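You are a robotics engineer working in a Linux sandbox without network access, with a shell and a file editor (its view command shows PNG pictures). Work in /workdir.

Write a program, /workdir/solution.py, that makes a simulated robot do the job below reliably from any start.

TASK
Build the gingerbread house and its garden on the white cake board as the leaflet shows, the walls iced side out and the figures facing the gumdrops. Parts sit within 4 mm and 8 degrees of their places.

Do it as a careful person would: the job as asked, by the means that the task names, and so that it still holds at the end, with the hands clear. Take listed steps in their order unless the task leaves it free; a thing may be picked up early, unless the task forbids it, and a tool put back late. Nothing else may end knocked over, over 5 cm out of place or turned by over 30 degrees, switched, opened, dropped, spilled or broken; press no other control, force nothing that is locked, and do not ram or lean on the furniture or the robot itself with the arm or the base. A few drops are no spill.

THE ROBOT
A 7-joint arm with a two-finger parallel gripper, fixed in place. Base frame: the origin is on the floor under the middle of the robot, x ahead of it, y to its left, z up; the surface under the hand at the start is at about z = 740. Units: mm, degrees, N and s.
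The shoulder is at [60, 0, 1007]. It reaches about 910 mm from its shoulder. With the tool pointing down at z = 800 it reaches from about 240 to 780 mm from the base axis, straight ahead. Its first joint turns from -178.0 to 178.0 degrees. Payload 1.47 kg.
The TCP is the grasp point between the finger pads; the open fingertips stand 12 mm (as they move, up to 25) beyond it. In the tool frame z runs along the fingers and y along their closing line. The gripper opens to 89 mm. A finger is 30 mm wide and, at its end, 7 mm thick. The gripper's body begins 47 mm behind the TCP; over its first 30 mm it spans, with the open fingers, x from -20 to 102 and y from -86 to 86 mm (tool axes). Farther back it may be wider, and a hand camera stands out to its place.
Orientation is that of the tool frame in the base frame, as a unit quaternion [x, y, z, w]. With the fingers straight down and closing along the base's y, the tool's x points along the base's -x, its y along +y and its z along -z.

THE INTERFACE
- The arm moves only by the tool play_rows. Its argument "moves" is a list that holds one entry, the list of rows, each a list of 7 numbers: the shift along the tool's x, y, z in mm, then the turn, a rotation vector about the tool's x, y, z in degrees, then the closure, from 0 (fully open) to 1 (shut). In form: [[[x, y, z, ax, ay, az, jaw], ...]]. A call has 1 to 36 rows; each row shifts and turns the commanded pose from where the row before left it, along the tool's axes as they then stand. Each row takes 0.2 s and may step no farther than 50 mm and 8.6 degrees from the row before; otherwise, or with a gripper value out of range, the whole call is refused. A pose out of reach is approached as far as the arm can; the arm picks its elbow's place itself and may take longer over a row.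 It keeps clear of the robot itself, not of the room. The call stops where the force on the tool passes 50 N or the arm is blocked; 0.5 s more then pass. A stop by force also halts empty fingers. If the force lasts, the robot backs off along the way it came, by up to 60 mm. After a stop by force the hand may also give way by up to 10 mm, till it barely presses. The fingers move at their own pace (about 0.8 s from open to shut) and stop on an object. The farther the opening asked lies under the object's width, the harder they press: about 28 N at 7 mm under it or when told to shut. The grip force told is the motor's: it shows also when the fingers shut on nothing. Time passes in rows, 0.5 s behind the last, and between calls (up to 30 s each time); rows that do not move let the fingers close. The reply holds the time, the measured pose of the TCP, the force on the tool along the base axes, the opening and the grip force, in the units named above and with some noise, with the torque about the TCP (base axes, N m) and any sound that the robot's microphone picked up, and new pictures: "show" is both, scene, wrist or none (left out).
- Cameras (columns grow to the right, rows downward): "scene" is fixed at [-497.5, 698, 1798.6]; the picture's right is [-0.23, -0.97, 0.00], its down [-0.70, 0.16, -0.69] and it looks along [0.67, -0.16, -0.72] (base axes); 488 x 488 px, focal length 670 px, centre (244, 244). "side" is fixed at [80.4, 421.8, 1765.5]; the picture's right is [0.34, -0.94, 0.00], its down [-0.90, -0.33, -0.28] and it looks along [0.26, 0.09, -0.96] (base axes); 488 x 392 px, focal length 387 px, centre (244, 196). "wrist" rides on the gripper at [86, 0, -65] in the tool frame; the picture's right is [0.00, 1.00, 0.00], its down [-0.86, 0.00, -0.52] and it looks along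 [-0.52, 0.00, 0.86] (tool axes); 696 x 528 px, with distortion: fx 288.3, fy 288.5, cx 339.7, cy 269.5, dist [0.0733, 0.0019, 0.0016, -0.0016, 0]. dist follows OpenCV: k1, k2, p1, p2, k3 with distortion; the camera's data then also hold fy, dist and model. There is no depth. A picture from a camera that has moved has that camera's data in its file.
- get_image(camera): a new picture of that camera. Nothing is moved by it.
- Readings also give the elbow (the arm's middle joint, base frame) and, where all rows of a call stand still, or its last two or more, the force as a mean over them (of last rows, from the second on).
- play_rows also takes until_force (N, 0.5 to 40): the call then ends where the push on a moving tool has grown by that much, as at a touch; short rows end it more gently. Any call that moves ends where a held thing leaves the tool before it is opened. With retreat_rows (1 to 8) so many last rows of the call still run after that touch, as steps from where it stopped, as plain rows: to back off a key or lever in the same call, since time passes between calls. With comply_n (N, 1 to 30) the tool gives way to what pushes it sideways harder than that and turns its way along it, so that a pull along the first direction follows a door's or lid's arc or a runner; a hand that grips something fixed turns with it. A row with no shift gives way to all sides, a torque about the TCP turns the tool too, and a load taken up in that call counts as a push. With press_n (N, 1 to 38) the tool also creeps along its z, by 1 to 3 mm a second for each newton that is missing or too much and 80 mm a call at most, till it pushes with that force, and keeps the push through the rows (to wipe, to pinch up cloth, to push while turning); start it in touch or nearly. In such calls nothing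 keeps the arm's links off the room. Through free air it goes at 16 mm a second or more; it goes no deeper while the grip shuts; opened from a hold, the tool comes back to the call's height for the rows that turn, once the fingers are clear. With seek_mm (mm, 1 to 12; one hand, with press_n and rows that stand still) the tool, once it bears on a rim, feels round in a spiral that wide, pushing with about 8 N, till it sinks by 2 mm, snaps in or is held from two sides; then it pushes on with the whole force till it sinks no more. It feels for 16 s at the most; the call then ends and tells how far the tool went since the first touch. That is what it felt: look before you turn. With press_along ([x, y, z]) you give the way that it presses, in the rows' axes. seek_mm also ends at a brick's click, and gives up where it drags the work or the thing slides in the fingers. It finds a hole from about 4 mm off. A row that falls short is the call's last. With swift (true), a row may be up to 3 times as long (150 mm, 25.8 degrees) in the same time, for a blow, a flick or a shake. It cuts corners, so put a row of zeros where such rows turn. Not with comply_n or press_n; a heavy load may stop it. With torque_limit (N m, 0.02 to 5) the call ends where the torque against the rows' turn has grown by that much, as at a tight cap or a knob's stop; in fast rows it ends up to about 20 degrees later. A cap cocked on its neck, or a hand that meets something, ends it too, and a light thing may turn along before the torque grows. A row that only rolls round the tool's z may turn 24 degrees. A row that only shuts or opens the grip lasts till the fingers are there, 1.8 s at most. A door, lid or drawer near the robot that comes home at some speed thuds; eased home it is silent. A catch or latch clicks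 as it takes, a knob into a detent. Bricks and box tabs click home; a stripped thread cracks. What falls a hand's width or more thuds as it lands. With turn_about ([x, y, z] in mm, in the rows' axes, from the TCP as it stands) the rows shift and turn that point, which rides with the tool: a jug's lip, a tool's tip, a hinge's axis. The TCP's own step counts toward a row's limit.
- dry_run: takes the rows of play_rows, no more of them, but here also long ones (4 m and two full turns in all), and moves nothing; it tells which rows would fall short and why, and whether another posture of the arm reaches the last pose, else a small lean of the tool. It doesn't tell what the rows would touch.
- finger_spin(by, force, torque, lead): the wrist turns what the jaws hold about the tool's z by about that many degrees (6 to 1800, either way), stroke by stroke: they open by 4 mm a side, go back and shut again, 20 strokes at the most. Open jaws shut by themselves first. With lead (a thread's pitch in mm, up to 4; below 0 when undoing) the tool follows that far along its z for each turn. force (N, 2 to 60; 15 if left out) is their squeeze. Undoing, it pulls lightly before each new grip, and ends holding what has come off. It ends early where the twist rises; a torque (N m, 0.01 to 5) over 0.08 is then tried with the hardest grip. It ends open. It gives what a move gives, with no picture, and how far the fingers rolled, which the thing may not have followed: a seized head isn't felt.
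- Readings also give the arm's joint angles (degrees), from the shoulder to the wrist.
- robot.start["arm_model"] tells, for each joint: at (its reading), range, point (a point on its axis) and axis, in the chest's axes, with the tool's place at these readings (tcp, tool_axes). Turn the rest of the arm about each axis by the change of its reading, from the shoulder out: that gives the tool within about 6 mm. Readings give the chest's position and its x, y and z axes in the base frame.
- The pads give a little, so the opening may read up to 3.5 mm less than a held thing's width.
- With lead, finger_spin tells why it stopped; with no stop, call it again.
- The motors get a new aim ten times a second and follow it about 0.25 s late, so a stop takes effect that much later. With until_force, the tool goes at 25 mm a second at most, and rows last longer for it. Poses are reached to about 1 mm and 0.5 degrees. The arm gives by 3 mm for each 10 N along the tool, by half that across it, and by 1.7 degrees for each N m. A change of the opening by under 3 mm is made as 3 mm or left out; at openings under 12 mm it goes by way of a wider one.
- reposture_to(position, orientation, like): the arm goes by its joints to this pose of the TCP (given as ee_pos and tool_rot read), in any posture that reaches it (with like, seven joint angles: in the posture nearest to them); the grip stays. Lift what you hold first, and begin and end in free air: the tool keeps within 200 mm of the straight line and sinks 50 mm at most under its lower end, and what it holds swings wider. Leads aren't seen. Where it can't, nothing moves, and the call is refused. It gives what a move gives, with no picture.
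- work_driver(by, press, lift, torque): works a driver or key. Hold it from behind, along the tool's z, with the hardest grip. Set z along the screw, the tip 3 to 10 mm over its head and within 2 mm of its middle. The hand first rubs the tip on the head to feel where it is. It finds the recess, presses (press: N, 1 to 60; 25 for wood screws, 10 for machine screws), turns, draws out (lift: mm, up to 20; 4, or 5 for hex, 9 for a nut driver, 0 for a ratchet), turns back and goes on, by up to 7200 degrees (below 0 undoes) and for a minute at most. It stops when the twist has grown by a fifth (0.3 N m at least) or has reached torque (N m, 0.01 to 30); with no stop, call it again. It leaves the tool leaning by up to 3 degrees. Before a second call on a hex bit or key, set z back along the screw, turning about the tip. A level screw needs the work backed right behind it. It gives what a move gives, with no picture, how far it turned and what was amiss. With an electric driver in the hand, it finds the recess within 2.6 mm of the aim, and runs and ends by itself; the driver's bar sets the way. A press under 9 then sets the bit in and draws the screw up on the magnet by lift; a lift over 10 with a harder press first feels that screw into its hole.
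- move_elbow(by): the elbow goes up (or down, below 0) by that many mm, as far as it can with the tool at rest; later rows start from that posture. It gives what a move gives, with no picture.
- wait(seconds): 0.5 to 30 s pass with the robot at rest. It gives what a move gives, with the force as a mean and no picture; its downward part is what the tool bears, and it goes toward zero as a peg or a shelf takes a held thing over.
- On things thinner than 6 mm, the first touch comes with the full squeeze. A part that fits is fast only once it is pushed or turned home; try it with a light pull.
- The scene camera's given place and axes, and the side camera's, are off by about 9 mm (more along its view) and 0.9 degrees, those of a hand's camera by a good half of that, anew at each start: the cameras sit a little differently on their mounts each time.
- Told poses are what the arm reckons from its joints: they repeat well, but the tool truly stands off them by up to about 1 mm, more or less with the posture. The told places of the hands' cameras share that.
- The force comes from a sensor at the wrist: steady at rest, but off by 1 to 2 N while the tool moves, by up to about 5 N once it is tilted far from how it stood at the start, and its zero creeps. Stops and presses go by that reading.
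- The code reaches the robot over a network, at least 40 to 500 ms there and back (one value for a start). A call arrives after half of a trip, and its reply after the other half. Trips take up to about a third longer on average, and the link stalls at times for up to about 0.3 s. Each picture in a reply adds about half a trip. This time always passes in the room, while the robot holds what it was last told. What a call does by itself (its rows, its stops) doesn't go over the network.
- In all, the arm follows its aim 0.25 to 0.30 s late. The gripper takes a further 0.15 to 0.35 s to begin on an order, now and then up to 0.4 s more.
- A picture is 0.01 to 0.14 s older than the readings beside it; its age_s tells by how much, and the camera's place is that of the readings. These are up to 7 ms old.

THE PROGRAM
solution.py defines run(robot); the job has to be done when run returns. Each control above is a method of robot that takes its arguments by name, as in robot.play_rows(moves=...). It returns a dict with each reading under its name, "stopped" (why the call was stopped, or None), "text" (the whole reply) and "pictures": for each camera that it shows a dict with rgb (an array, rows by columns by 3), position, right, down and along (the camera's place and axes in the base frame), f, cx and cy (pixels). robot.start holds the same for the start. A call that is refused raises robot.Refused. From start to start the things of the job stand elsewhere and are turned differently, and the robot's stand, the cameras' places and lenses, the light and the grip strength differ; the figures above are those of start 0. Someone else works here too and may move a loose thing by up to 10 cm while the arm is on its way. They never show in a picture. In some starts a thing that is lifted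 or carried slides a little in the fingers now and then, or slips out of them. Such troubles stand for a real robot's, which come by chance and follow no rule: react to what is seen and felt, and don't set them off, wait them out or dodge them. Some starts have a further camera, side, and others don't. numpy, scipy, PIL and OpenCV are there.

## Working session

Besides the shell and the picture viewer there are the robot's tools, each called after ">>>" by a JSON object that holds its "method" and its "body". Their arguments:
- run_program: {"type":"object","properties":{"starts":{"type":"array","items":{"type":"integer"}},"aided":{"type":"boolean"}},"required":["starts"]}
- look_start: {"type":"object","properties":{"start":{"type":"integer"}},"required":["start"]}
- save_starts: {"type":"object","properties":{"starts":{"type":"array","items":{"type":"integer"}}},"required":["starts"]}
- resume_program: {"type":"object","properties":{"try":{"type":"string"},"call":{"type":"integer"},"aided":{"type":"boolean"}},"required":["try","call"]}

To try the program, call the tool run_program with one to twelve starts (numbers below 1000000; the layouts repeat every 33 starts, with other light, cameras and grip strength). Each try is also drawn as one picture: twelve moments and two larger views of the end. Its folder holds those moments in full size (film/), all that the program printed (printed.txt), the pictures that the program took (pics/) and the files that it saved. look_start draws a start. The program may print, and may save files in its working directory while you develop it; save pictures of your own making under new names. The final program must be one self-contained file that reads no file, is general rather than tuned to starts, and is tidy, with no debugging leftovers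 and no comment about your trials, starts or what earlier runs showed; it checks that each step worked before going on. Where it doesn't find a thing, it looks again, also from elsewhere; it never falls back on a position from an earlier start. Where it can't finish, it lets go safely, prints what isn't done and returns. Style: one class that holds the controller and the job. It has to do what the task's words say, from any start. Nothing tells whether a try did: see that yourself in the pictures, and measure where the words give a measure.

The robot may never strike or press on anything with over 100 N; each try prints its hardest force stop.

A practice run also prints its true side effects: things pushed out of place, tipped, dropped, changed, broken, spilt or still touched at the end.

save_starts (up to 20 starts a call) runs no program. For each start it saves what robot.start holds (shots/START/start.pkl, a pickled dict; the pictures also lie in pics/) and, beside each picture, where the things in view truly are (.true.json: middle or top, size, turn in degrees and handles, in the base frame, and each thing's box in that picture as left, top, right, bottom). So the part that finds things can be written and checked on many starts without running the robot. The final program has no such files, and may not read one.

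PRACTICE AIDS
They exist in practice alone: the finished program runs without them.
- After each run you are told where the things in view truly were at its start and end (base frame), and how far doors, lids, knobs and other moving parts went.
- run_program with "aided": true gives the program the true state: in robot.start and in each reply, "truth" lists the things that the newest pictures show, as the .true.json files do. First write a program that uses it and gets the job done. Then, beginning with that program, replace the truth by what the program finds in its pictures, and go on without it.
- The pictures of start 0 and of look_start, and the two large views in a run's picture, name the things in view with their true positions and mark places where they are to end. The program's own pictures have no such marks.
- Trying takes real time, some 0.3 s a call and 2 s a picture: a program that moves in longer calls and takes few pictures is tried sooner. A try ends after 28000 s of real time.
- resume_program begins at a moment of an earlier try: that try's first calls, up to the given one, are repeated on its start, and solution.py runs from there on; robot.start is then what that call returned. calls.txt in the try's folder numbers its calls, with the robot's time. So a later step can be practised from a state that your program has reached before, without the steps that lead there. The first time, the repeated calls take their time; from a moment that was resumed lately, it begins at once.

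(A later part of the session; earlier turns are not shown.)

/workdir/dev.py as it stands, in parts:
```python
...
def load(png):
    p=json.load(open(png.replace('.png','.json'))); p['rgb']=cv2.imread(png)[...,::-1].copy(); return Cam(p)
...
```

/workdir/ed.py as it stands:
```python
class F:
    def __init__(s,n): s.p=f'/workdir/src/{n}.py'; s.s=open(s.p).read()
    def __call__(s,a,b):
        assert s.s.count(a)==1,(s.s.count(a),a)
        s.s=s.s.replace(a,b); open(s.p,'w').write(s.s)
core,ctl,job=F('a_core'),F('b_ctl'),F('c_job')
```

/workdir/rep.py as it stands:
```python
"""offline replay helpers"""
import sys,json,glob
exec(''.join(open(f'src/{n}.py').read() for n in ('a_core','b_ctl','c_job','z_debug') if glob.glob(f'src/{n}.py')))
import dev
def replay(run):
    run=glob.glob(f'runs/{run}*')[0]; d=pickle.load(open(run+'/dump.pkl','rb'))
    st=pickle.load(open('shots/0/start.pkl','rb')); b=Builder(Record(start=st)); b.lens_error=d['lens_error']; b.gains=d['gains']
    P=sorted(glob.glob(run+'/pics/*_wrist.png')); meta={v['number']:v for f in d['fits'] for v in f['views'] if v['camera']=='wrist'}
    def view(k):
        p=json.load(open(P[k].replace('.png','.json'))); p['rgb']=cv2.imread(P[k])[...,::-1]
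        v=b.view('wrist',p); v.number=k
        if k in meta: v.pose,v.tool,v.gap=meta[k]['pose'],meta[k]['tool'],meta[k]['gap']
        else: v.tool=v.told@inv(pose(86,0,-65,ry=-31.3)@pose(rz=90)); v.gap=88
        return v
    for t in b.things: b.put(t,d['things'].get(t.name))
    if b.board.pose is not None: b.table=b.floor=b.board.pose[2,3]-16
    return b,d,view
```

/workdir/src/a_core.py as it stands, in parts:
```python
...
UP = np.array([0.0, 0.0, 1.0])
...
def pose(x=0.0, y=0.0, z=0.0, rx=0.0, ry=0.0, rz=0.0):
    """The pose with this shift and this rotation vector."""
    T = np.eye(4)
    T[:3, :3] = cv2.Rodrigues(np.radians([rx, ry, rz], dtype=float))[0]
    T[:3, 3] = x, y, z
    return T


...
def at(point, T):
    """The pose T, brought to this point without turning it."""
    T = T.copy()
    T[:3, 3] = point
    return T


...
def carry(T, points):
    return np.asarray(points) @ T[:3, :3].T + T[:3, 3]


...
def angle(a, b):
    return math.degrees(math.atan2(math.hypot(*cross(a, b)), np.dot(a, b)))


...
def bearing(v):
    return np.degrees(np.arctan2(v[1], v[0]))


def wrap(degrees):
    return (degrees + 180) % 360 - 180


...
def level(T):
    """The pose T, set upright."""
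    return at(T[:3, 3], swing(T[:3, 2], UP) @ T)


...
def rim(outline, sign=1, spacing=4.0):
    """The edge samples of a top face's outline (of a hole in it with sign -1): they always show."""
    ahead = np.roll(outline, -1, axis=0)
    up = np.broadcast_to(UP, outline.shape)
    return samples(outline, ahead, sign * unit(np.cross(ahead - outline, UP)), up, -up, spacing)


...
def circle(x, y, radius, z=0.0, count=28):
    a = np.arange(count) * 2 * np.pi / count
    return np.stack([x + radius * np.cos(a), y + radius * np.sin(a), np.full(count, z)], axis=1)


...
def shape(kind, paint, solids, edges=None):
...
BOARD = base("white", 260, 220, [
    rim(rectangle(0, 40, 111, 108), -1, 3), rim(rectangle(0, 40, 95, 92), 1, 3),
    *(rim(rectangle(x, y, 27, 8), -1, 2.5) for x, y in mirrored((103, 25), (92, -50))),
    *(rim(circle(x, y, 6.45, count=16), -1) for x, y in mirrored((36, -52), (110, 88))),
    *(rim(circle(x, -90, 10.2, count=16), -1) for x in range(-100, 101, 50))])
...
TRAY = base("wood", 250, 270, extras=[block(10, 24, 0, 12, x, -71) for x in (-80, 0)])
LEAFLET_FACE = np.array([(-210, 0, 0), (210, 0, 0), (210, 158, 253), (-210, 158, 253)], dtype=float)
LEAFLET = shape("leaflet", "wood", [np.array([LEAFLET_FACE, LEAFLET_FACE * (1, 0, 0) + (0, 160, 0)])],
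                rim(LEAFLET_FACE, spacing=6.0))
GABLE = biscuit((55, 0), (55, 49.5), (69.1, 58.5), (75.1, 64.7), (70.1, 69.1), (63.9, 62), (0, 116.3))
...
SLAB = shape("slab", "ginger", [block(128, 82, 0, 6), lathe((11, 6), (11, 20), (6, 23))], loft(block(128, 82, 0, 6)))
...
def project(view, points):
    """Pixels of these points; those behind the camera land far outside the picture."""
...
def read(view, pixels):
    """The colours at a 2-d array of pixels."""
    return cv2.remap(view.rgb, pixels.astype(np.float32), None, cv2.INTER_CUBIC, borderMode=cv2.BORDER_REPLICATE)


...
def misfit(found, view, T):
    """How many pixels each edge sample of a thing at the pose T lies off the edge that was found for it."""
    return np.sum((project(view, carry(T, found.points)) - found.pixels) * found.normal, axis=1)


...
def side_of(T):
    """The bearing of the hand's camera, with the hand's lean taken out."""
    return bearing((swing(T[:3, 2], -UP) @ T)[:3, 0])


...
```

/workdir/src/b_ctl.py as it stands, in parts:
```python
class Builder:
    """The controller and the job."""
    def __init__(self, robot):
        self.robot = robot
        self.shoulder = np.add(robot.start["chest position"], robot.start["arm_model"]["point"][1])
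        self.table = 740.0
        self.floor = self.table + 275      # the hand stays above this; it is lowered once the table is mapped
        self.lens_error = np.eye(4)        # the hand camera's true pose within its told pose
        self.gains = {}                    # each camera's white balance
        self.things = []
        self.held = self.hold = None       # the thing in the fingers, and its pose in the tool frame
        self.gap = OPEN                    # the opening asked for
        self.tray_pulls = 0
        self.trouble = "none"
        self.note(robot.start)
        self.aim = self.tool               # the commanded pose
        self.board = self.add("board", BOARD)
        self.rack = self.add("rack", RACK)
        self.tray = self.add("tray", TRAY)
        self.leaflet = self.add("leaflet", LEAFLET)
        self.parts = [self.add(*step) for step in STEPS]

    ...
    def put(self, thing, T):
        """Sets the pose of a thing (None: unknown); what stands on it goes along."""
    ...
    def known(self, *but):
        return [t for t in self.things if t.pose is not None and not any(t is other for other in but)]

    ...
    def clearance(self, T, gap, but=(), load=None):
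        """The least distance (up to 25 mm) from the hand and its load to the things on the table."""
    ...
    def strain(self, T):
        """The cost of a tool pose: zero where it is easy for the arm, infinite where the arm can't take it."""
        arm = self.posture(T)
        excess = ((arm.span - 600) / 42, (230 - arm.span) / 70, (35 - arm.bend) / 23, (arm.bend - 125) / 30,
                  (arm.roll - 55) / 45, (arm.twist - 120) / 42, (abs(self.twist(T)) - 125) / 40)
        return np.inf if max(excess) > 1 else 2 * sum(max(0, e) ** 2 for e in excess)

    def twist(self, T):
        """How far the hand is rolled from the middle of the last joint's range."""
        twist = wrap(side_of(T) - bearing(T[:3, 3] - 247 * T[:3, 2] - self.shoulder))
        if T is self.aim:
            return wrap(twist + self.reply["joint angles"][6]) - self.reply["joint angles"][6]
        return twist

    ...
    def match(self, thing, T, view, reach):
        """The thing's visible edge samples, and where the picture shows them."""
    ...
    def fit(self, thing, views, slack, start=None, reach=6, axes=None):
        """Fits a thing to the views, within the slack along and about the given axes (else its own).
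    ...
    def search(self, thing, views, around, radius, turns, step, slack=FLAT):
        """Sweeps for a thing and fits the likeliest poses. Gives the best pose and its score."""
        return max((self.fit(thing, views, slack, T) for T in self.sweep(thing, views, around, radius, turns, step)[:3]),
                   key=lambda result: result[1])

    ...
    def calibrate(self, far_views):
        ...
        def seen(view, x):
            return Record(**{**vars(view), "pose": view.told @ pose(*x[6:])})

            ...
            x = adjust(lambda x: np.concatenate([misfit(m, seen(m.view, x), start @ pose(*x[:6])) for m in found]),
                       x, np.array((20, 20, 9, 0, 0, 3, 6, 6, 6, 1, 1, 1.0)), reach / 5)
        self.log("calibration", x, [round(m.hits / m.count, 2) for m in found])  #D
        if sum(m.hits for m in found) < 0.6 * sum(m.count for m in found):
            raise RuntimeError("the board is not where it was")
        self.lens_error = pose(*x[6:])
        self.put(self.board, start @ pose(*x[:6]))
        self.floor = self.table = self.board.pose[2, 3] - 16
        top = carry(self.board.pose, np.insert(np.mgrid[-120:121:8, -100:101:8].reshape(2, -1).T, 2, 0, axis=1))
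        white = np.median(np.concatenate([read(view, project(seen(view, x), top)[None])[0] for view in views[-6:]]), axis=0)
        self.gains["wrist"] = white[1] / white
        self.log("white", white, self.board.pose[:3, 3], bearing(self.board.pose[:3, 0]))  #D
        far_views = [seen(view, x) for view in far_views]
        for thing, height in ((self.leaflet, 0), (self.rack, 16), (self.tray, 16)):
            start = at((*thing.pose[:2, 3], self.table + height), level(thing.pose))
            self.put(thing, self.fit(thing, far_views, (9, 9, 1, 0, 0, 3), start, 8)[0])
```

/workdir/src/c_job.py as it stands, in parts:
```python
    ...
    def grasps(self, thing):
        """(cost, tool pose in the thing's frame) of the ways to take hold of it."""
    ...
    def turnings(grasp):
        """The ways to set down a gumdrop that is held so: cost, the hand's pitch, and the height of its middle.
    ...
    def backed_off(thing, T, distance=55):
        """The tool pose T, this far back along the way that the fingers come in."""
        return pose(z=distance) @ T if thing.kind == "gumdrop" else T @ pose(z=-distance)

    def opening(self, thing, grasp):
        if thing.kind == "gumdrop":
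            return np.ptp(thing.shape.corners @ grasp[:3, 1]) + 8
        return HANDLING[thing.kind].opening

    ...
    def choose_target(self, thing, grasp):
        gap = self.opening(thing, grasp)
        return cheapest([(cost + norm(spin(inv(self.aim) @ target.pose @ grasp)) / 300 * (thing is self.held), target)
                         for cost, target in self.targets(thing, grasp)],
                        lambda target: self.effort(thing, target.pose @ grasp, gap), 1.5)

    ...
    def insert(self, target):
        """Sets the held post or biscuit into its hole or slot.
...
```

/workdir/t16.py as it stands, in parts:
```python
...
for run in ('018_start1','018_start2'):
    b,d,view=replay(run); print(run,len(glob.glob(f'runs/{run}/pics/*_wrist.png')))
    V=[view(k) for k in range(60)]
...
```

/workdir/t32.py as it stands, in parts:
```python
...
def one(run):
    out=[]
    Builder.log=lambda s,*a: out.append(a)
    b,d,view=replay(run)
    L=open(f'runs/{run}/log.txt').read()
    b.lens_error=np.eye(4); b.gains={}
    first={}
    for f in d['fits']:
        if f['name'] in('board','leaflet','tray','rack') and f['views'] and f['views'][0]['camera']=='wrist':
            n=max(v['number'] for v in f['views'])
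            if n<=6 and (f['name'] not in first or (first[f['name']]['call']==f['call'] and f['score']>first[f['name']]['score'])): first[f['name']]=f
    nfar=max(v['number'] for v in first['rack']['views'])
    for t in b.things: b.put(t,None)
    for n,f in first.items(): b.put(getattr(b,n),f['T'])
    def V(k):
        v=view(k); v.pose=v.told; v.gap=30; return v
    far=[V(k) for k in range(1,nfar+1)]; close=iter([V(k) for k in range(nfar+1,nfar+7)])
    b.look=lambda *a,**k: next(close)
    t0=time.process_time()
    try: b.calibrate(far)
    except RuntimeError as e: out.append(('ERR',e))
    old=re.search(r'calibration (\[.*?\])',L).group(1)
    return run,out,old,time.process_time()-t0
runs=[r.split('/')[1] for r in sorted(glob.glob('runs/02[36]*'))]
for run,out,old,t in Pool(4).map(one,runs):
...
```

```bash
cd /workdir && grep -n "" runs/026_start59/log.txt | sed -n '/== right roof slab 0/,$p' | sed -E 's/ +/ /g' | cut -c1-190 | head -48; echo; grep -E "green" runs/026_start58/log.txt | sed -E 's/ +/ /g' | cut -c1-190 | head -8
```

```text
91:[107 294s] == right roof slab 0
92:[107 294s] grasp right roof slab 2.16 side 89.97 tilt 1.32 span 459.06 room 8.41 [ 0. -0. 33.42] 
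93:[109 300s] measure right roof slab [574.24 122.2 755.59] [ 0.57 -0.15 -0.05] [ 1.8 0.53 -0.02] 0.9 (0.9449270258489616, 189)
94:[111 305s] down [ 0.46 -0.1 0.22] None [0.5, -0.7, 0.0]
95:[113 308s] grip 19.2 22.0 6.0
96:[114 310s] lifted 5.3 [0.4, -1.0, -0.6]
97:[114 310s] place right roof slab board side -180.0 tilt 40.08 room 19.13 lean 40.0 834.49
98:[115 314s] hold 0.93 [-0.41 0.2 0.38] [-0.25 -0.25 0.2 ] loose 0.95 [-0.52 0.15 0.46] [-0.29 -0.34 0.22] 6.6
99:[115 314s] refresh board [-0.45 -0.05 0.05] [ 0.01 0. -0.02] 0.98
100:[118 320s] laid [-0.11 0.09 -0.16] STOP [-0.9, -3.8, -0.4]
101:[121 327s] refresh board [-0.09 0.21 0.06] [0. 0.01 0.04] 0.97
102:[121 327s] tight right roof slab [-0.03 0.13 0. ] [ 0.35 0.07 -0.03] 0.84 loose 0.84
103:[121 327s] CHECK right roof slab [-0.03 0.13 0. ] [ 0.35 0.07 -0.03] 0.84
104:[121 327s] == left roof slab 0
105:[121 327s] grasp left roof slab 1.74 side 148.41 tilt 0.9 span 534.01 room 8.53 [-0. -0. 33.42] 
106:[123 332s] measure left roof slab [603.13 265.94 755.76] [-0.21 -0.02 0.06] [-0.49 -0.01 -0.01] 0.88 (0.8128711254909015, 194)
107:[125 337s] down [ 0.15 -0. 0.38] None [0.4, -0.9, 0.3]
108:[127 340s] grip 19.2 21.7 6.5
109:[128 342s] lifted 6.6 [0.6, -0.8, -0.6]
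110:[128 342s] place left roof slab board side -120.03 tilt 39.96 room 14.05 lean 40.0 834.59
111:[129 348s] hold 0.59 [-0.1 0.03 0.02] [-0.08 -0.13 0.09] loose 0.88 [-1.43 0.06 0.93] [-0.06 -0.55 -0.03] 6.9
112:[129 348s] SLID
113:[129 348s] refresh board [ 0.77 -0.18 -0.67] [0.02 0.03 0.02] 0.94
114:[130 349s] hold 0.83 [ 0.12 -0.06 0.06] [0. 0.15 0.02] loose 0.85 [ 0.16 -0.04 -0.01] [-0.03 0.27 0.05] 7.0
115:[130 349s] refresh board [-0.07 -0.14 -0.05] [ 0.02 0.03 -0.01] 0.94
116:[133 355s] laid [-0.35 0.02 -0. ] STOP [2.2, 2.3, -1.3]
117:[136 363s] refresh board [-0.25 0.09 -0.09] [ 0.02 0.03 -0. ] 0.97
118:[136 363s] tight left roof slab [-0.08 -0.07 0.34] [-0.11 -0.09 -0.07] 0.96 loose 0.96
119:[136 363s] CHECK left roof slab [-0.08 -0.07 0.34] [-0.11 -0.09 -0.07] 0.96
120:[136 363s] == inspect
121:[138 371s] refresh board [-0.04 -0.17 0.57] [ 0.01 0.01 -0.04] 0.98
122:[138 371s] tight back gable [-0.3 0.38 -0.25] [-0.04 0.68 -0.5 ] 0.83 loose 0.84
123:[138 371s] CHECK back gable [-0.3 0.38 -0.25] [-0.04 0.68 -0.5 ] 0.83
124:[138 371s] tight right roof slab [-0.02 0.53 -0.22] [ 0.46 -0.05 0.05] 0.9 loose 0.91
125:[138 371s] CHECK right roof slab [-0.02 0.53 -0.22] [ 0.46 -0.05 0.05] 0.9
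126:[138 371s] tight left roof slab [-0.17 -0.11 0.48] [ 0.14 0.03 -0.08] 0.9 loose 0.79
127:[138 371s] CHECK left roof slab [-0.17 -0.11 0.48] [ 0.14 0.03 -0.08] 0.9
128:[138 371s] == ridge stick 0
129:[138 371s] ERROR the hand can't get at it [' File "solution.py", line 1240, in pick', ' File "solution.py", line 1195, in measure', ' File "solution.py", line 1149, in make_room']
130:[138 371s] == ridge stick 1
131:[138 371s] ERROR the hand can't get at it [' File "solution.py", line 1240, in pick', ' File "solution.py", line 1195, in measure', ' File "solution.py", line 1149, in make_room']
132:[138 371s] == ridge stick 2
133:[138 371s] ERROR the hand can't get at it [' File "solution.py", line 1240, in pick', ' File "solution.py", line 1195, in measure', ' File "solution.py", line 1149, in make_room']
134:[138 371s] == ridge stick 3
135:[138 371s] ERROR the hand can't get at it [' File "solution.py", line 1240, in pick', ' File "solution.py", line 1195, in measure', ' File "solution.py", line 1149, in make_room']
136:[138 371s] == ridge stick 4
137:[138 371s] ERROR the hand can't get at it [' File "solution.py", line 1240, in pick', ' File "solution.py", line 1195, in measure', ' File "solution.py", line 1149, in make_room']
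138:[138 371s] == ridge stick 5

[15 48s] spots green gumdrop [(0.44, array([383., 171., -6.]))]
[370 866s] == green gumdrop 0
[372 874s] gumdrop green gumdrop [379.29 170.24 -7.24] axis [-0.26 -0.96 -0.06] 0.84 next 0.73
[372 874s] == green gumdrop 1
[374 880s] gumdrop green gumdrop [379.34 170.32 -6.71] axis [-0.24 -0.97 -0.03] 0.82 next 0.63
[374 880s] == green gumdrop 2
[376 884s] gumdrop green gumdrop [379.49 170.05 -7.43] axis [-0.24 -0.97 -0.06] 0.79 next 0.68
[376 884s] == green gumdrop 3
```

```bash
cd /workdir && sed -i 's/if n<=6 and/if 1<=n<=6 and/; s/runs\/02\[36\]\*/runs\/026_start6[2-9]/' t32.py && python t32.py; cat >> rep.py <<'E'
def restore(b,d,name,k=0):
    st=[s for s in d['kept'] if s['what'][0]==name][k]
    for t in b.things: t.on=None
    for t,(T,on,done) in zip(b.things,st['things']): b.put(t,None if T is None else np.array(T))
    for t,(T,on,done) in zip(b.things,st['things']): t.on=on and getattr(b,on); t.done=done
    b.aim=np.array(st['aim']); b.gap=st['gap']; b.shoulder=np.array(st['shoulder']); b.table=b.floor=st['table']
    b.reply=dict(b.reply); b.reply['joint angles']=[0,0,0,0,0,0,-wrap(side_of(b.aim)-bearing(b.aim[:3,3]-b.shoulder))]
    return [t for t in b.things if t.name==name][0]
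E
cat > t33.py <<'E'
exec(open('rep.py').read())
Builder.log=lambda s,*a: print(*a)
b,d,view=replay('026_start59'); t=restore(b,d,'ridge stick')
for o in b.known():
    if o.kind=='gumdrop': print(o.name,carry(inv(b.tray.pose),o.pose[:3,3]))
for c,g in b.grasps(t):
    T=t.pose@g
    print(b.strain(T),[b.clearance(b.backed_off(t,T,k),22,(t,)) for k in (0,14,32,55)], b.choose_target(t,g)[0])
    for o in b.known(t):
        c=b.clearance(T,22,[x for x in b.things if x is not o])
        if c<3: print('   ',o.name,c)
E
python t33.py; python show.py 026_start58 green 370-373 400
```

```text
026_start62 2.4 [0.96, 0.85, 0.96, 0.96, 0.96, 0.97, 0.99, 0.99, 0.97, 0.98]
     [-1.3  11.07 -3.12 -0.63 -0.49  0.33] ['4.82', '2.6', '0.44', '-0.7', '-0.87', '0.24]'] 0.92 [374.88 345.95 755.77]
026_start63 2.4 [0.99, 0.99, 0.99, 0.99, 0.98, 0.98, 0.99, 0.99, 0.99, 0.99]
     [-0.2  -1.09 -3.65  0.44  0.5  -0.39] ['-0.2', '-1.09', '-3.65', '0.44', '0.5', '-0.39]'] 0.93 [398.63 428.68 756.02]
026_start64 2.4 [0.97, 0.98, 0.98, 0.97, 0.98, 0.99, 0.98, 0.99, 0.99, 0.98]
     [-0.21 -2.26 -0.25 -0.09  0.12 -0.39] ['-0.21', '-2.26', '-0.25', '-0.09', '0.12', '-0.39]'] 0.78 [313.99 351.03 756.85]
026_start65 2.4 [0.99, 0.99, 0.98, 0.99, 0.96, 0.98, 0.97, 0.98, 0.98, 0.98]
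     [ 4.99 -1.91  1.58 -0.55  0.39  0.23] ['4.99', '-1.91', '1.58', '-0.55', '0.39', '0.23]'] 0.96 [438.65 398.57 756.58]
026_start66 2.4 [0.93, 0.93, 0.95, 0.9, 0.93, 0.91, 0.93, 0.98, 0.91, 0.94]
     [ 1.55 -0.21 -4.2  -0.5  -0.36 -0.21] ['1.55', '-0.21', '-4.2', '-0.5', '-0.36', '-0.21]'] 0.9 [374.32 488.25 756.18]
026_start67 2.4 [0.99, 0.96, 0.97, 0.97, 0.97, 0.99, 0.97, 0.98, 0.98, 0.98]
     [ 0.84 -0.54  1.93 -0.12  0.35  0.32] ['0.84', '-0.54', '1.92', '-0.12', '0.35', '0.32]'] 0.94 [460.24 -69.81 755.7 ]
026_start68 2.5 [0.99, 0.98, 0.98, 0.98, 0.99, 0.99, 0.98, 0.99, 0.99, 0.99]
     [ 3.1   1.21  2.44  0.29 -0.22  0.11] ['3.1', '1.21', '2.43', '0.29', '-0.22', '0.11]'] 0.68 [482.09  78.59 756.54]
026_start69 2.5 [0.99, 0.99, 0.99, 0.98, 0.99, 0.99, 0.99, 0.99, 0.99, 0.99]
     [ 1.45 -5.09  3.38  0.16 -0.13  0.07] ['1.45', '-5.09', '3.38', '0.16', '-0.13', '0.07]'] 0.97 [363.65 451.   755.89]
red gumdrop [-111.65 -149.5    -6.34]
yellow gumdrop [ 73.52 -77.36   9.66]
green gumdrop [-10.78 132.05   9.66]
orange gumdrop [ 91.52 190.01  -6.34]
purple gumdrop [-45.93 -99.23   9.66]
6.389849634597641e-05 [-0.7751403390129781, 6.020483541582507, 20.797283907197993, 25.0] 1.4117185701229924
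    purple gumdrop -0.7751403390129781
0.047843204577077664 [-0.8054659728903744, 5.963950573864736, 20.797283907197993, 25.0] 1.4117185701229924
    purple gumdrop -0.8054659728903744
38
```

View /workdir/runs/026_start58/film.png

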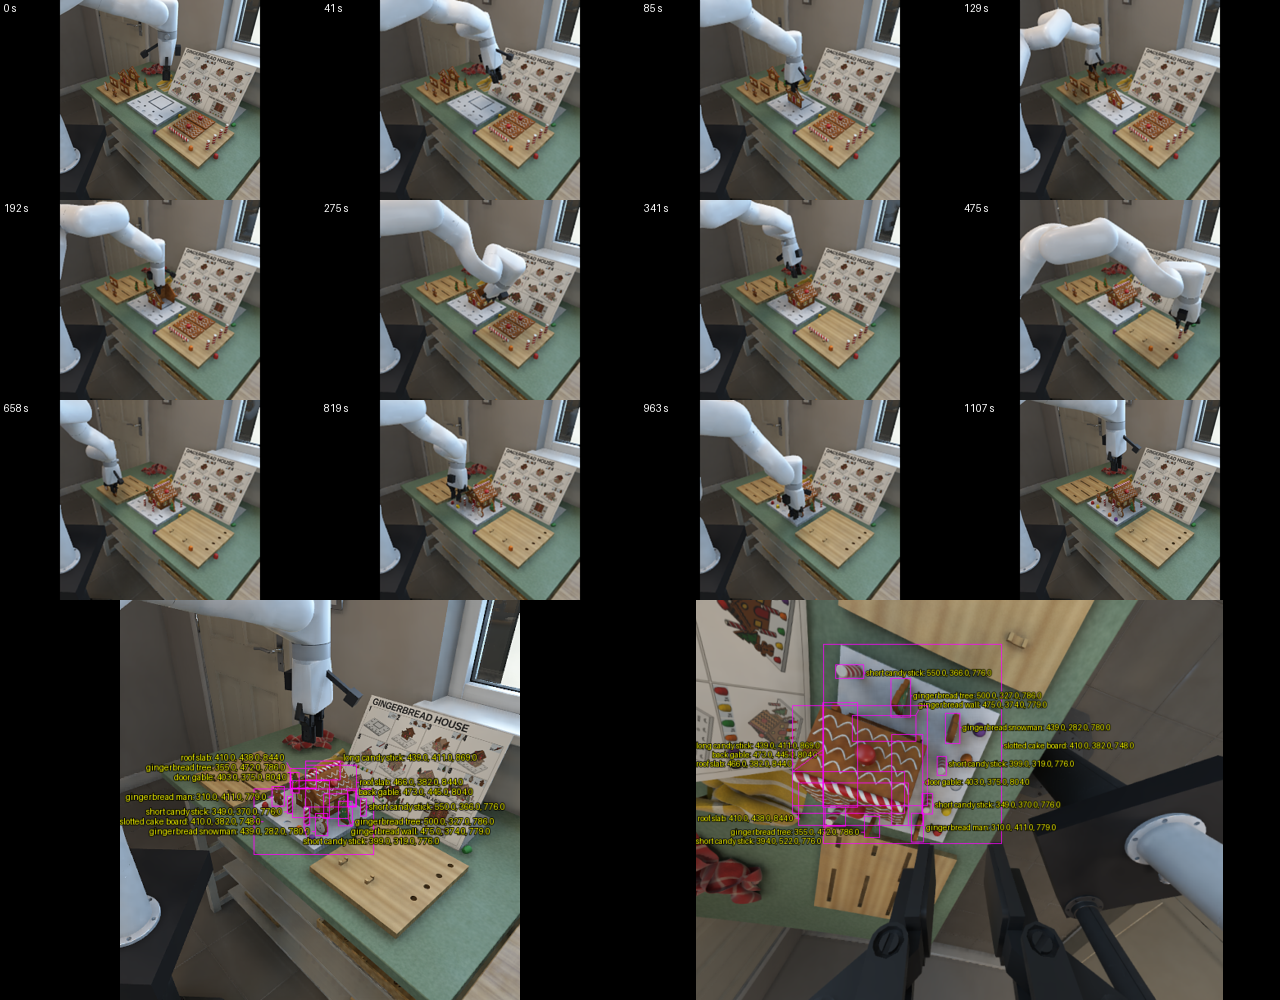

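```bash
cd /workdir && cat > t34.py <<'E'
exec(open('rep.py').read())
import collections
Builder.log=lambda s,*a: print(*a)
b,d,view=replay('026_start58'); t=restore(b,d,'green gumdrop',1)
print(carry(inv(b.leaflet.pose),t.pose[:3,3]), carry(inv(b.tray.pose),t.pose[:3,3]), t.pose[:3,3], norm(t.pose[:2,3]-b.shoulder[:2]))
res=[]
for c,g in b.grasps(t):
    T=t.pose@g; s=b.strain(T); gap=b.opening(t,g)
    if s<np.inf:
        cl=[b.clearance(b.backed_off(t,T,k),gap,(t,)) for k in (0,14,32,55)]
        res.append((min(cl[0],cl[1],cl[2]-1,cl[3]-6),cl,s,wrap(side_of(T)-bearing(b.leaflet.pose[:3,0])),angle(T[:3,2],-UP),b.turnings(g)[0].min()))
for r in sorted(res,key=lambda r:-r[0])[:8]: print(np.array(r[1]),np.array(r[2:]))
ns=sorted({v['number'] for f in d['fits'] if f['name']=='green gumdrop' and 370<=f['call']<=372 for v in f['views']})
P=sorted(glob.glob('runs/026_start58/pics/*_wrist.png')); ims=[]
for n in ns[:2]:
    v=view(n); im=cv2.imread(P[n])
    for p in project(v,carry(b.leaflet.pose,LEAFLET.edges[:,0])):
        if abs(p).max()<2000: cv2.circle(im,(int(p[0]),int(p[1])),1,(255,0,255),-1)
    ims.append(im)
cv2.imwrite('v/a.png',np.hstack(ims))
E
python t34.py
```

```text
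[216.27  10.33   7.82] [ 89.24 190.67  -7.25] [798.45 233.4  748.94] 774.4244905454221
[-1.12  5.93 12.97 16.4 ] [  0.96 118.23  60.    44.  ]
[-3.4   3.65 11.95 14.47] [  1.01 118.23  60.    44.  ]
[-4.64  2.78 11.32 11.66] [  0.9  118.23  45.    44.  ]
[-4.79  2.34 11.87 19.11] [  1.03 103.23  60.    44.  ]
[-5.1   2.32 10.32 11.19] [  0.93 118.23  45.    44.  ]
[-6.9   0.52 10.05 10.49] [  0.95 118.23  45.    44.  ]
[-7.14 -0.11  9.42 17.15] [  1.02 103.23  60.    44.  ]
[-7.36  0.06  9.48  9.48] [  0.98 118.23  45.    44.  ]
```

View /workdir/v/a.png

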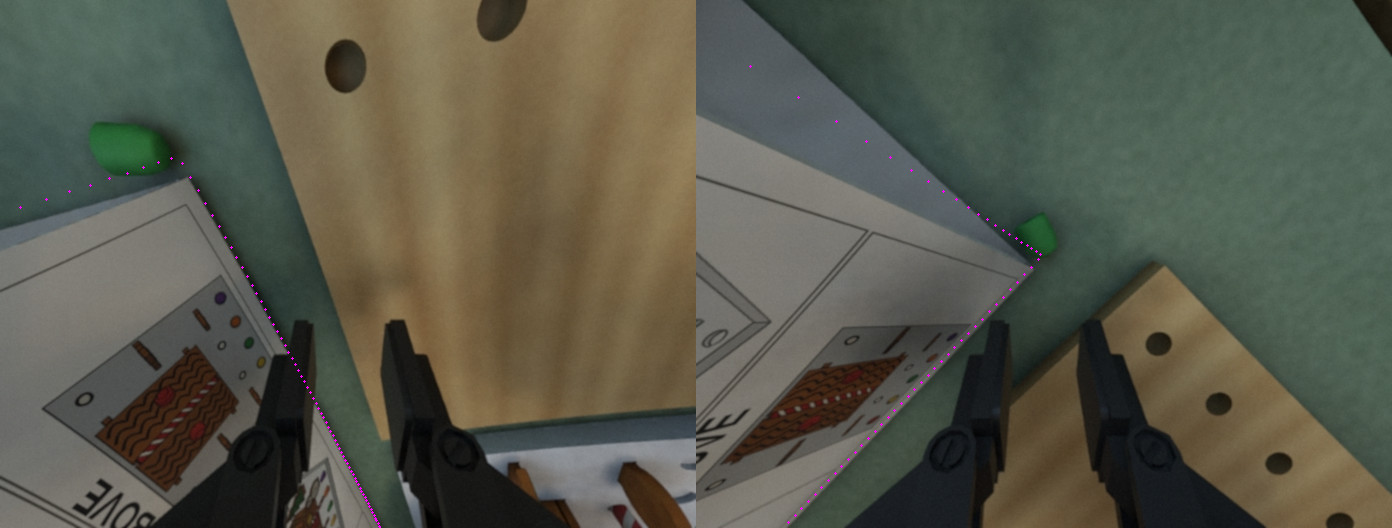

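```bash
cd /workdir && cat > t35.py <<'E'
exec(open('rep.py').read())
Builder.log=lambda s,*a: print(*a)
ims=[]
for run in sys.argv[1:]:
    b,d,view=replay(run); P=sorted(glob.glob(f'runs/{run}/pics/*_wrist.png'))
    f=[f for f in d['fits'] if f['name']=='leaflet'][-1]
    print(run,carry(inv(b.board.pose),b.leaflet.pose[:3,3]),bearing(b.leaflet.pose[:3,0]),f['score'],f['x'])
    v=max(f['views'],key=lambda v:v['count']); im=cv2.imread(P[v['number']])
    for pts,col in ((v['model'],(255,255,0)),(v['pixels'],(255,0,255))):
        for p in pts:
            if abs(p).max()<2000: cv2.circle(im,(int(p[0]),int(p[1])),1,col,-1)
    ims.append(im)
cv2.imwrite('v/a.png',np.vstack([np.hstack(ims[:2]),np.hstack(ims[2:4])]))
E
python t35.py 026_start58 026_start60 026_start67 026_start64; grep -h "leaflet" runs/02[36]*/log.txt | sed -E 's/ +/ /g' | awk '{printf "%s; ", $0}' | cut -c1-1800
```

```text
026_start58 [163.56 153.45 -14.97] -43.275774352420385 0.7043325329317445 [ 5.5   3.97  1.22  0.    0.   -0.  ]
026_start60 [237.93 174.17 -11.55] -46.63080580185267 0.7988544921044587 [ 3.41 -7.79  4.58  0.    0.    0.22]
026_start67 [274.56 183.93 -14.6 ] -90.38570462141556 0.6490562412613264 [ 6.13 -0.9   1.43  0.    0.   -0.06]
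026_start64 [145.46 199.41 -14.79] -43.68169125180473 0.628066760292438 [-4.44  1.83  1.4   0.    0.    0.21]
[3 14s] leaflet [273.92 182.06 -15.3 ] -0.55 0.62; [4 17s] leaflet [270.83 227.32 -11.07] 2.02 0.86; [3 12s] leaflet [165.67 213.36 -2.83] -0.8 0.84; [4 18s] leaflet [270.54 193.91 -11.93] -3.88 0.77; [4 17s] leaflet [177.3 161.89 -17.91] -2.48 0.53; [3 11s] leaflet [221.31 233.39 -7.09] 1.62 0.84; [3 11s] leaflet [261.3 170.87 -13.01] 2.94 0.75; [3 12s] leaflet [232.03 179.93 -7.7 ] 0.98 0.67; [4 15s] leaflet [184.98 191.67 -11.57] -3.04 0.63; [3 12s] leaflet [205.02 176.17 -10.68] -2.39 0.81; [3 11s] leaflet [218.58 206.82 -7.71] -0.17 0.69; [3 11s] leaflet [251.05 182.89 -10.06] 2.05 0.77; [3 10s] leaflet [156.27 150.32 -6.63] 1.79 0.76; [3 12s] leaflet [186.74 196.91 -12. ] -4.2 0.7; [4 16s] leaflet [238.69 172.64 -6.15] -1.68 0.64; [3 11s] leaflet [222.12 167.33 -10.31] 1.48 0.82; [4 15s] leaflet [254.42 182.42 -22.17] 2.03 0.53; [17 60s] leaflet [254.51 182.69 -22.31] 2.04 0.53; [28 97s] leaflet [254.52 182.46 -22.51] 1.97 0.51; [4 16s] leaflet [233.96 224.3 -8.98] 3.77 0.61; [3 11s] leaflet [149.68 200.7 -17.03] 4.65 0.69; [3 11s] leaflet [301.04 186.95 -10.67] 4.46 0.79; [4 16s] leaflet [191.33 180.88 -13.3 ] -7.0 0.74; [3 13s] leaflet [273.35 182.8 -15.8 ] -0.56 0.59; [4 16s] leaflet [270.28 227.14 -10.29] 2.14 0.83; [3 11s] leaflet [170.43 214.83 -6.31] -0.8 0.79; 
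```

View /workdir/v/a.png

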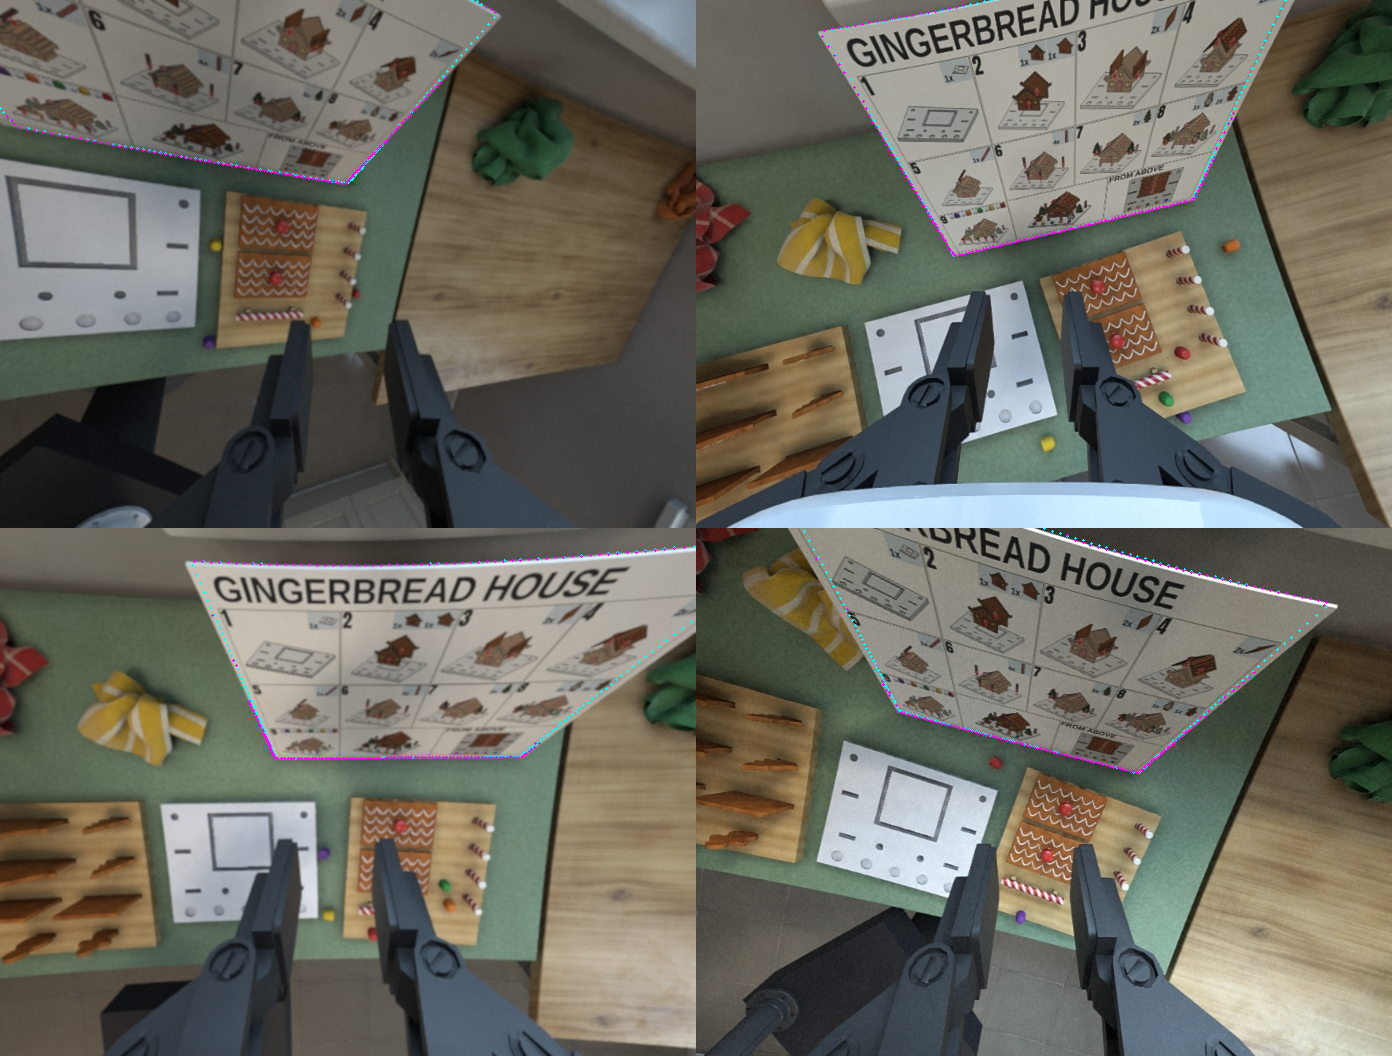

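```bash
cd /workdir && cat > t36.py <<'E'
exec(open('rep.py').read())
from scipy.optimize import least_squares
Builder.log=lambda s,*a: None
def mk(p):
    w,ty,tz,bz=p
    F=np.array([(-w,0,bz),(w,0,bz),(w,ty,tz),(-w,ty,tz)],float)
    return F
for run in sys.argv[1:]:
    b,d,view=replay(run)
    for t in b.parts: b.put(t,None)
    views=[view(k) for k in range(1,15)]
    for v in views: v.pose=v.told@d['lens_error']; v.gap=30
    T0=at((*b.leaflet.pose[:2,3],b.table),level(b.leaflet.pose)); x=np.array([0,0,0,210,158,253,0.])
    F0=mk(x[3:]); E0=rim(F0,spacing=6.0); uv=np.linalg.lstsq(np.array([F0[1]-F0[0],F0[3]-F0[0]]).T,(E0[:,0]-F0[0]).T,rcond=None)[0].T
    for reach in (12,8,5,3,3,2):
        F=mk(x[3:]); E=E0.copy(); E[:,0]=F[0]+uv@np.array([F[1]-F[0],F[3]-F[0]])
        b.leaflet.shape=shape('leaflet','wood',LEAFLET.solids,E); T=T0@pose(x[0],x[1],0,rz=x[2])
        found=[m for v in views if (m:=b.match(b.leaflet,T,v,reach)) and len(m.points)]
        for m in found: m.uv=np.linalg.lstsq(np.array([F[1]-F[0],F[3]-F[0]]).T,(m.points-F[0]).T,rcond=None)[0].T
        def err(x):
            F=mk(x[3:]); out=[]
            for m in found:
                m.points=F[0]+m.uv@np.array([F[1]-F[0],F[3]-F[0]]); out.append(misfit(m,m.view,T0@pose(x[0],x[1],0,rz=x[2])))
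            return np.concatenate(out)
        x=least_squares(err,x,loss='cauchy',f_scale=reach/5).x
    print(run,x,round(sum(m.hits for m in found)/sum(m.count for m in found),2),round(np.hypot(x[4],x[5]-x[6]),1),round(np.degrees(np.arctan2(x[4],x[5]-x[6])),1))
E
python t36.py 026_start58 026_start59 026_start60 026_start61 026_start63 026_start64 026_start65 026_start66 026_start67 026_start68 026_start69
```

```text
026_start58 [ -2.9   -0.85  -0.02 205.22 150.74 266.58   5.07] 0.92 301.9 30.0
026_start59 [  0.74  -0.41  -0.25 210.27 151.06 266.43   5.14] 0.94 301.8 30.0
026_start60 [  0.91  -0.12   0.01 210.06 150.03 265.91   4.82] 0.95 301.1 29.9
026_start61 [ -0.36  -0.02  -0.06 210.13 150.51 266.25   5.2 ] 1.0 301.3 30.0
026_start63 [ -1.43  -1.1   -0.03 210.02 149.97 265.89   4.56] 0.98 301.3 29.9
026_start64 [ -1.41  -0.35   0.25 210.49 151.03 265.16   4.03] 0.92 301.7 30.0
026_start65 [  1.11  -0.1   -0.1  210.4  150.37 266.47   4.94] 0.97 301.7 29.9
026_start66 [ -0.99  -0.04  -0.02 210.3  150.76 265.87   5.17] 0.98 301.2 30.0
026_start67 [  0.41  -0.02  -0.07 210.35 151.41 267.3    4.92] 0.97 302.9 30.0
026_start68 [  1.07  -0.36  -0.02 209.07  90.06 161.87   3.53] 0.89 182.2 29.6
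026_start69 [ -1.57  -1.2    0.   210.18 127.06 224.08   5.42] 0.91 252.9 30.2
```

```bash
cd /workdir && python - <<'E'
from ed import *
core('''LEAFLET_FACE = np.array([(-210, 0, 0), (210, 0, 0), (210, 158, 253), (-210, 158, 253)], dtype=float)
LEAFLET = shape("leaflet", "wood", [np.array([LEAFLET_FACE, LEAFLET_FACE * (1, 0, 0) + (0, 160, 0)])],
                rim(LEAFLET_FACE, spacing=6.0))''','''LEAFLET_FACE = np.array([(-210, 0, 5), (210, 0, 5), (210, 150.7, 266), (-210, 150.7, 266)])
LEAFLET = shape("leaflet", "wood", [np.array([LEAFLET_FACE, LEAFLET_FACE * (1, 1.06, 0)])], rim(LEAFLET_FACE, spacing=6.0))''')
ctl('''        top = carry(self.board.pose, np.insert(np.mgrid[-120:121:8, -100:101:8].reshape(2, -1).T, 2, 0, axis=1))
        white = np.median(np.concatenate([read(view, project(seen(view, x), top)[None])[0] for view in views[-6:]]), axis=0)
''','''        views = [seen(view, x) for view in views]
        top = carry(self.board.pose, np.insert(np.mgrid[-120:121:8, -100:101:8].reshape(2, -1).T, 2, 0, axis=1))
        white = np.median(np.concatenate([read(view, project(view, top)[None])[0] for view in views[-6:]]), axis=0)
''')
ctl('''        far_views = [seen(view, x) for view in far_views]
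        for thing, height in ((self.leaflet, 0), (self.rack, 16), (self.tray, 16)):
            start = at((*thing.pose[:2, 3], self.table + height), level(thing.pose))
            self.put(thing, self.fit(thing, far_views, (9, 9, 1, 0, 0, 3), start, 8)[0])
''','''        for thing, height in ((self.leaflet, 0), (self.rack, 16), (self.tray, 16)):
            start = at((*thing.pose[:2, 3], self.table + height), level(thing.pose))
            T, score = self.search(thing, views[:-6], start, 30, range(-3, 4), 3, (9, 9, 0, 0, 0, 3))
            self.put(thing, self.fit(thing, views, (9, 9, 1, 0, 0, 3), T, 4)[0])
            self.log("  stand", thing.name, (inv(start) @ thing.pose)[:3, 3], score, self.fit(thing, views, (9, 9, 1, 0, 0, 3), T, 4)[1])  #D
''')
E
sed -i "s/runs\/026_start6\[2-9\]/runs\/02[36]*/; s/    return run,out,old/    out.append([(inv(d['things']['leaflet'])@b.leaflet.pose)[:3,3].round(1)]+[(round(o[3],2),round(o[4],2)) for o in out if o[0]=='  stand']+[(inv(d['things'][n])@getattr(b,n).pose)[:3,3].round(1) for n in ('rack','tray')])\n    return run,out,old/; s/^    print(run,round(t,1),out\[0\]\[1\]);.*/    print(run,round(t,1),*out[-1])/; s/Pool(4)/Pool(2)/" t32.py && python t32.py
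```

```text
023_start34 6.1 [-0.7 -0.1 -1.5] (0.88, 0.89) (0.97, 0.95) (0.95, 0.91) [-0.2 -0.4  0.3] [0.  0.  0.5]
023_start35 5.7 [-5.7  0.3  0.9] (0.95, 0.93) (0.96, 0.98) (0.93, 0.89) [-0.3  0.1 -0.4] [-0.1  0.5 -0.2]
023_start36 5.9 [-3.5 -0.9 -2.3] (0.87, 0.84) (0.9, 0.94) (0.85, 0.85) [-0.4  0.2 -0.2] [ 0.1  1.  -0.5]
023_start38 6.1 [ 2.5 -0.7 -0.8] (0.97, 0.98) (0.85, 0.92) (0.91, 0.89) [ 0.3 -0.1 -0.6] [-0.   0.   0.1]
023_start39 5.8 [-0.4 -0.1 -3. ] (0.86, 0.9) (0.96, 0.97) (0.96, 0.92) [-0.4 -0.   0.1] [ 0.1  0.2 -0.1]
023_start40 6.1 [-2.5 -1.5 -1.6] (0.99, 0.99) (0.98, 0.98) (0.99, 0.96) [-0.2  0.2  0. ] [-0.5  0.1  0.2]
023_start41 6.2 [-0.3 -0.3 -4.7] (0.94, 0.91) (0.9, 0.93) (0.88, 0.88) [ 0.   0.9 -0.6] [-0.4  0.2 -0.5]
023_start42 5.9 [-0.4 -0.1 -4.9] (0.99, 0.96) (0.97, 0.97) (0.84, 0.83) [ 0.  -0.1  0.2] [-0.4  0.2  0.1]
023_start43 5.9 [-1.3 -0.4 -4.2] (0.98, 0.97) (0.97, 0.98) (0.78, 0.75) [-0.2 -0.5 -0.3] [-0.2  0.3  0.6]
023_start44 6.0 [ 0.1 -0.4 -1.2] (0.97, 0.97) (0.96, 0.98) (0.93, 0.89) [ 0.2  0.2 -0.3] [-0.1 -0.4  0. ]
023_start45 5.9 [-3.3 -1.5 -0.4] (0.87, 0.82) (0.84, 0.89) (0.88, 0.84) [ 1.   0.6 -0.3] [-0.3  1.   0.3]
023_start46 5.9 [ 3.3 -0.1 -1. ] (0.9, 0.87) (0.98, 0.95) (0.81, 0.8) [-0.7  0.4  0.5] [ 0.2 -0.4  0.1]
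026_start58 5.7 [-8.1 -0.9 -1.1] (0.96, 0.95) (0.97, 0.98) (0.96, 0.92) [-0.   0.  -0.5] [-0.3  0.8  0.1]
026_start59 6.1 [ 0.5 -0.4 -1.5] (0.91, 0.92) (0.98, 0.95) (0.86, 0.84) [ 0.  -0.5  0.4] [ 0.   0.1 -0.6]
026_start60 6.1 [ 0.9 -0.3 -4.3] (0.98, 0.93) (0.96, 0.96) (0.94, 0.92) [-0.6 -0.3 -0.1] [-0.1  0.4 -0.2]
026_start61 5.8 [-0.4 -0.1 -5.1] (0.99, 0.99) (0.95, 0.96) (0.96, 0.93) [ 0.2 -0.3 -0.2] [0.2 0.4 0.4]
026_start62 5.9 [ -1.2 -13.4   9. ] (0.92, 0.95) (0.94, 0.96) (0.91, 0.89) [-10.4 -14.3   8.3] [-10.1 -14.3   5.9]
026_start63 6.1 [-1.3 -1.1 -2.3] (0.97, 0.97) (0.96, 0.96) (0.96, 0.92) [-0.3 -0.1  0.1] [ 0.   0.2 -0. ]
026_start64 6.0 [-1.6 -0.6 -1.1] (0.97, 0.91) (0.9, 0.92) (0.92, 0.85) [-1.   0.3 -0.5] [-0.5  0.3 -0.5]
026_start65 6.2 [ 0.8 -0.4 -4.7] (0.96, 0.96) (0.98, 0.98) (0.89, 0.87) [-0.1 -0.2 -0.1] [-0.2 -0.2  0.4]
026_start66 6.1 [-1.2 -0.3 -4.5] (0.98, 0.97) (0.96, 0.96) (0.83, 0.81) [-0.   0.1 -0.3] [-0.2  0.6  0. ]
026_start67 5.9 [ 0.  -0.2 -1.2] (0.86, 0.85) (0.94, 0.94) (0.95, 0.93) [-0.4  0.3 -0.1] [-0.  -0.2 -0.1]
026_start68 6.1 [ 1.3 -0.4 -3.8] (0.93, 0.91) (0.84, 0.81) (0.84, 0.79) [-1.1 -0.6  0.5] [ 1.5 -1.3 -0.1]
026_start69 6.0 [-1.7 -1.2 -1.5] (0.99, 0.98) (0.97, 0.96) (0.97, 0.93) [-0.4 -0.2 -0.3] [-0.3 -0.   0. ]
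```

```bash
cd /workdir && cat > t37.py <<'E'
exec(open('rep.py').read())
im=np.full((640,1300,3),255,np.uint8); px=lambda p:(int(p[0]*1.5+330),int(400-p[1]*1.5))
for run in sorted(glob.glob('runs/02[1236]*')):
    d=pickle.load(open(run+'/dump.pkl','rb'))
    if not d['kept']: continue
    Ts=[None if t[0] is None else np.array(t[0]) for t in d['kept'][0]['things']]; B=inv(Ts[0])
    for T,F,c in ((Ts[0],BOARD,(0,0,0)),(Ts[2],TRAY,(150,200,220)),(Ts[8],SLAB,(200,200,255)),(Ts[9],SLAB,(200,200,255))):
        if T is not None: cv2.polylines(im,[np.array([px(p) for p in carry(B@T,F.corners[:4])])],True,c)
    cv2.line(im,*[px(p) for p in carry(B@Ts[3],LEAFLET_FACE[:2])],(200,200,200))
    for T,c in zip(Ts[-5:],((0,0,255),(0,200,220),(0,160,0),(0,120,255),(160,0,160))):
        if T is None: print(run,'missing'); continue
        cv2.circle(im,px((B@T)[:3,3]),6,c,-1)
cv2.imwrite('v/a.png',im)
E
python t37.py
```

```text
(no output)
```

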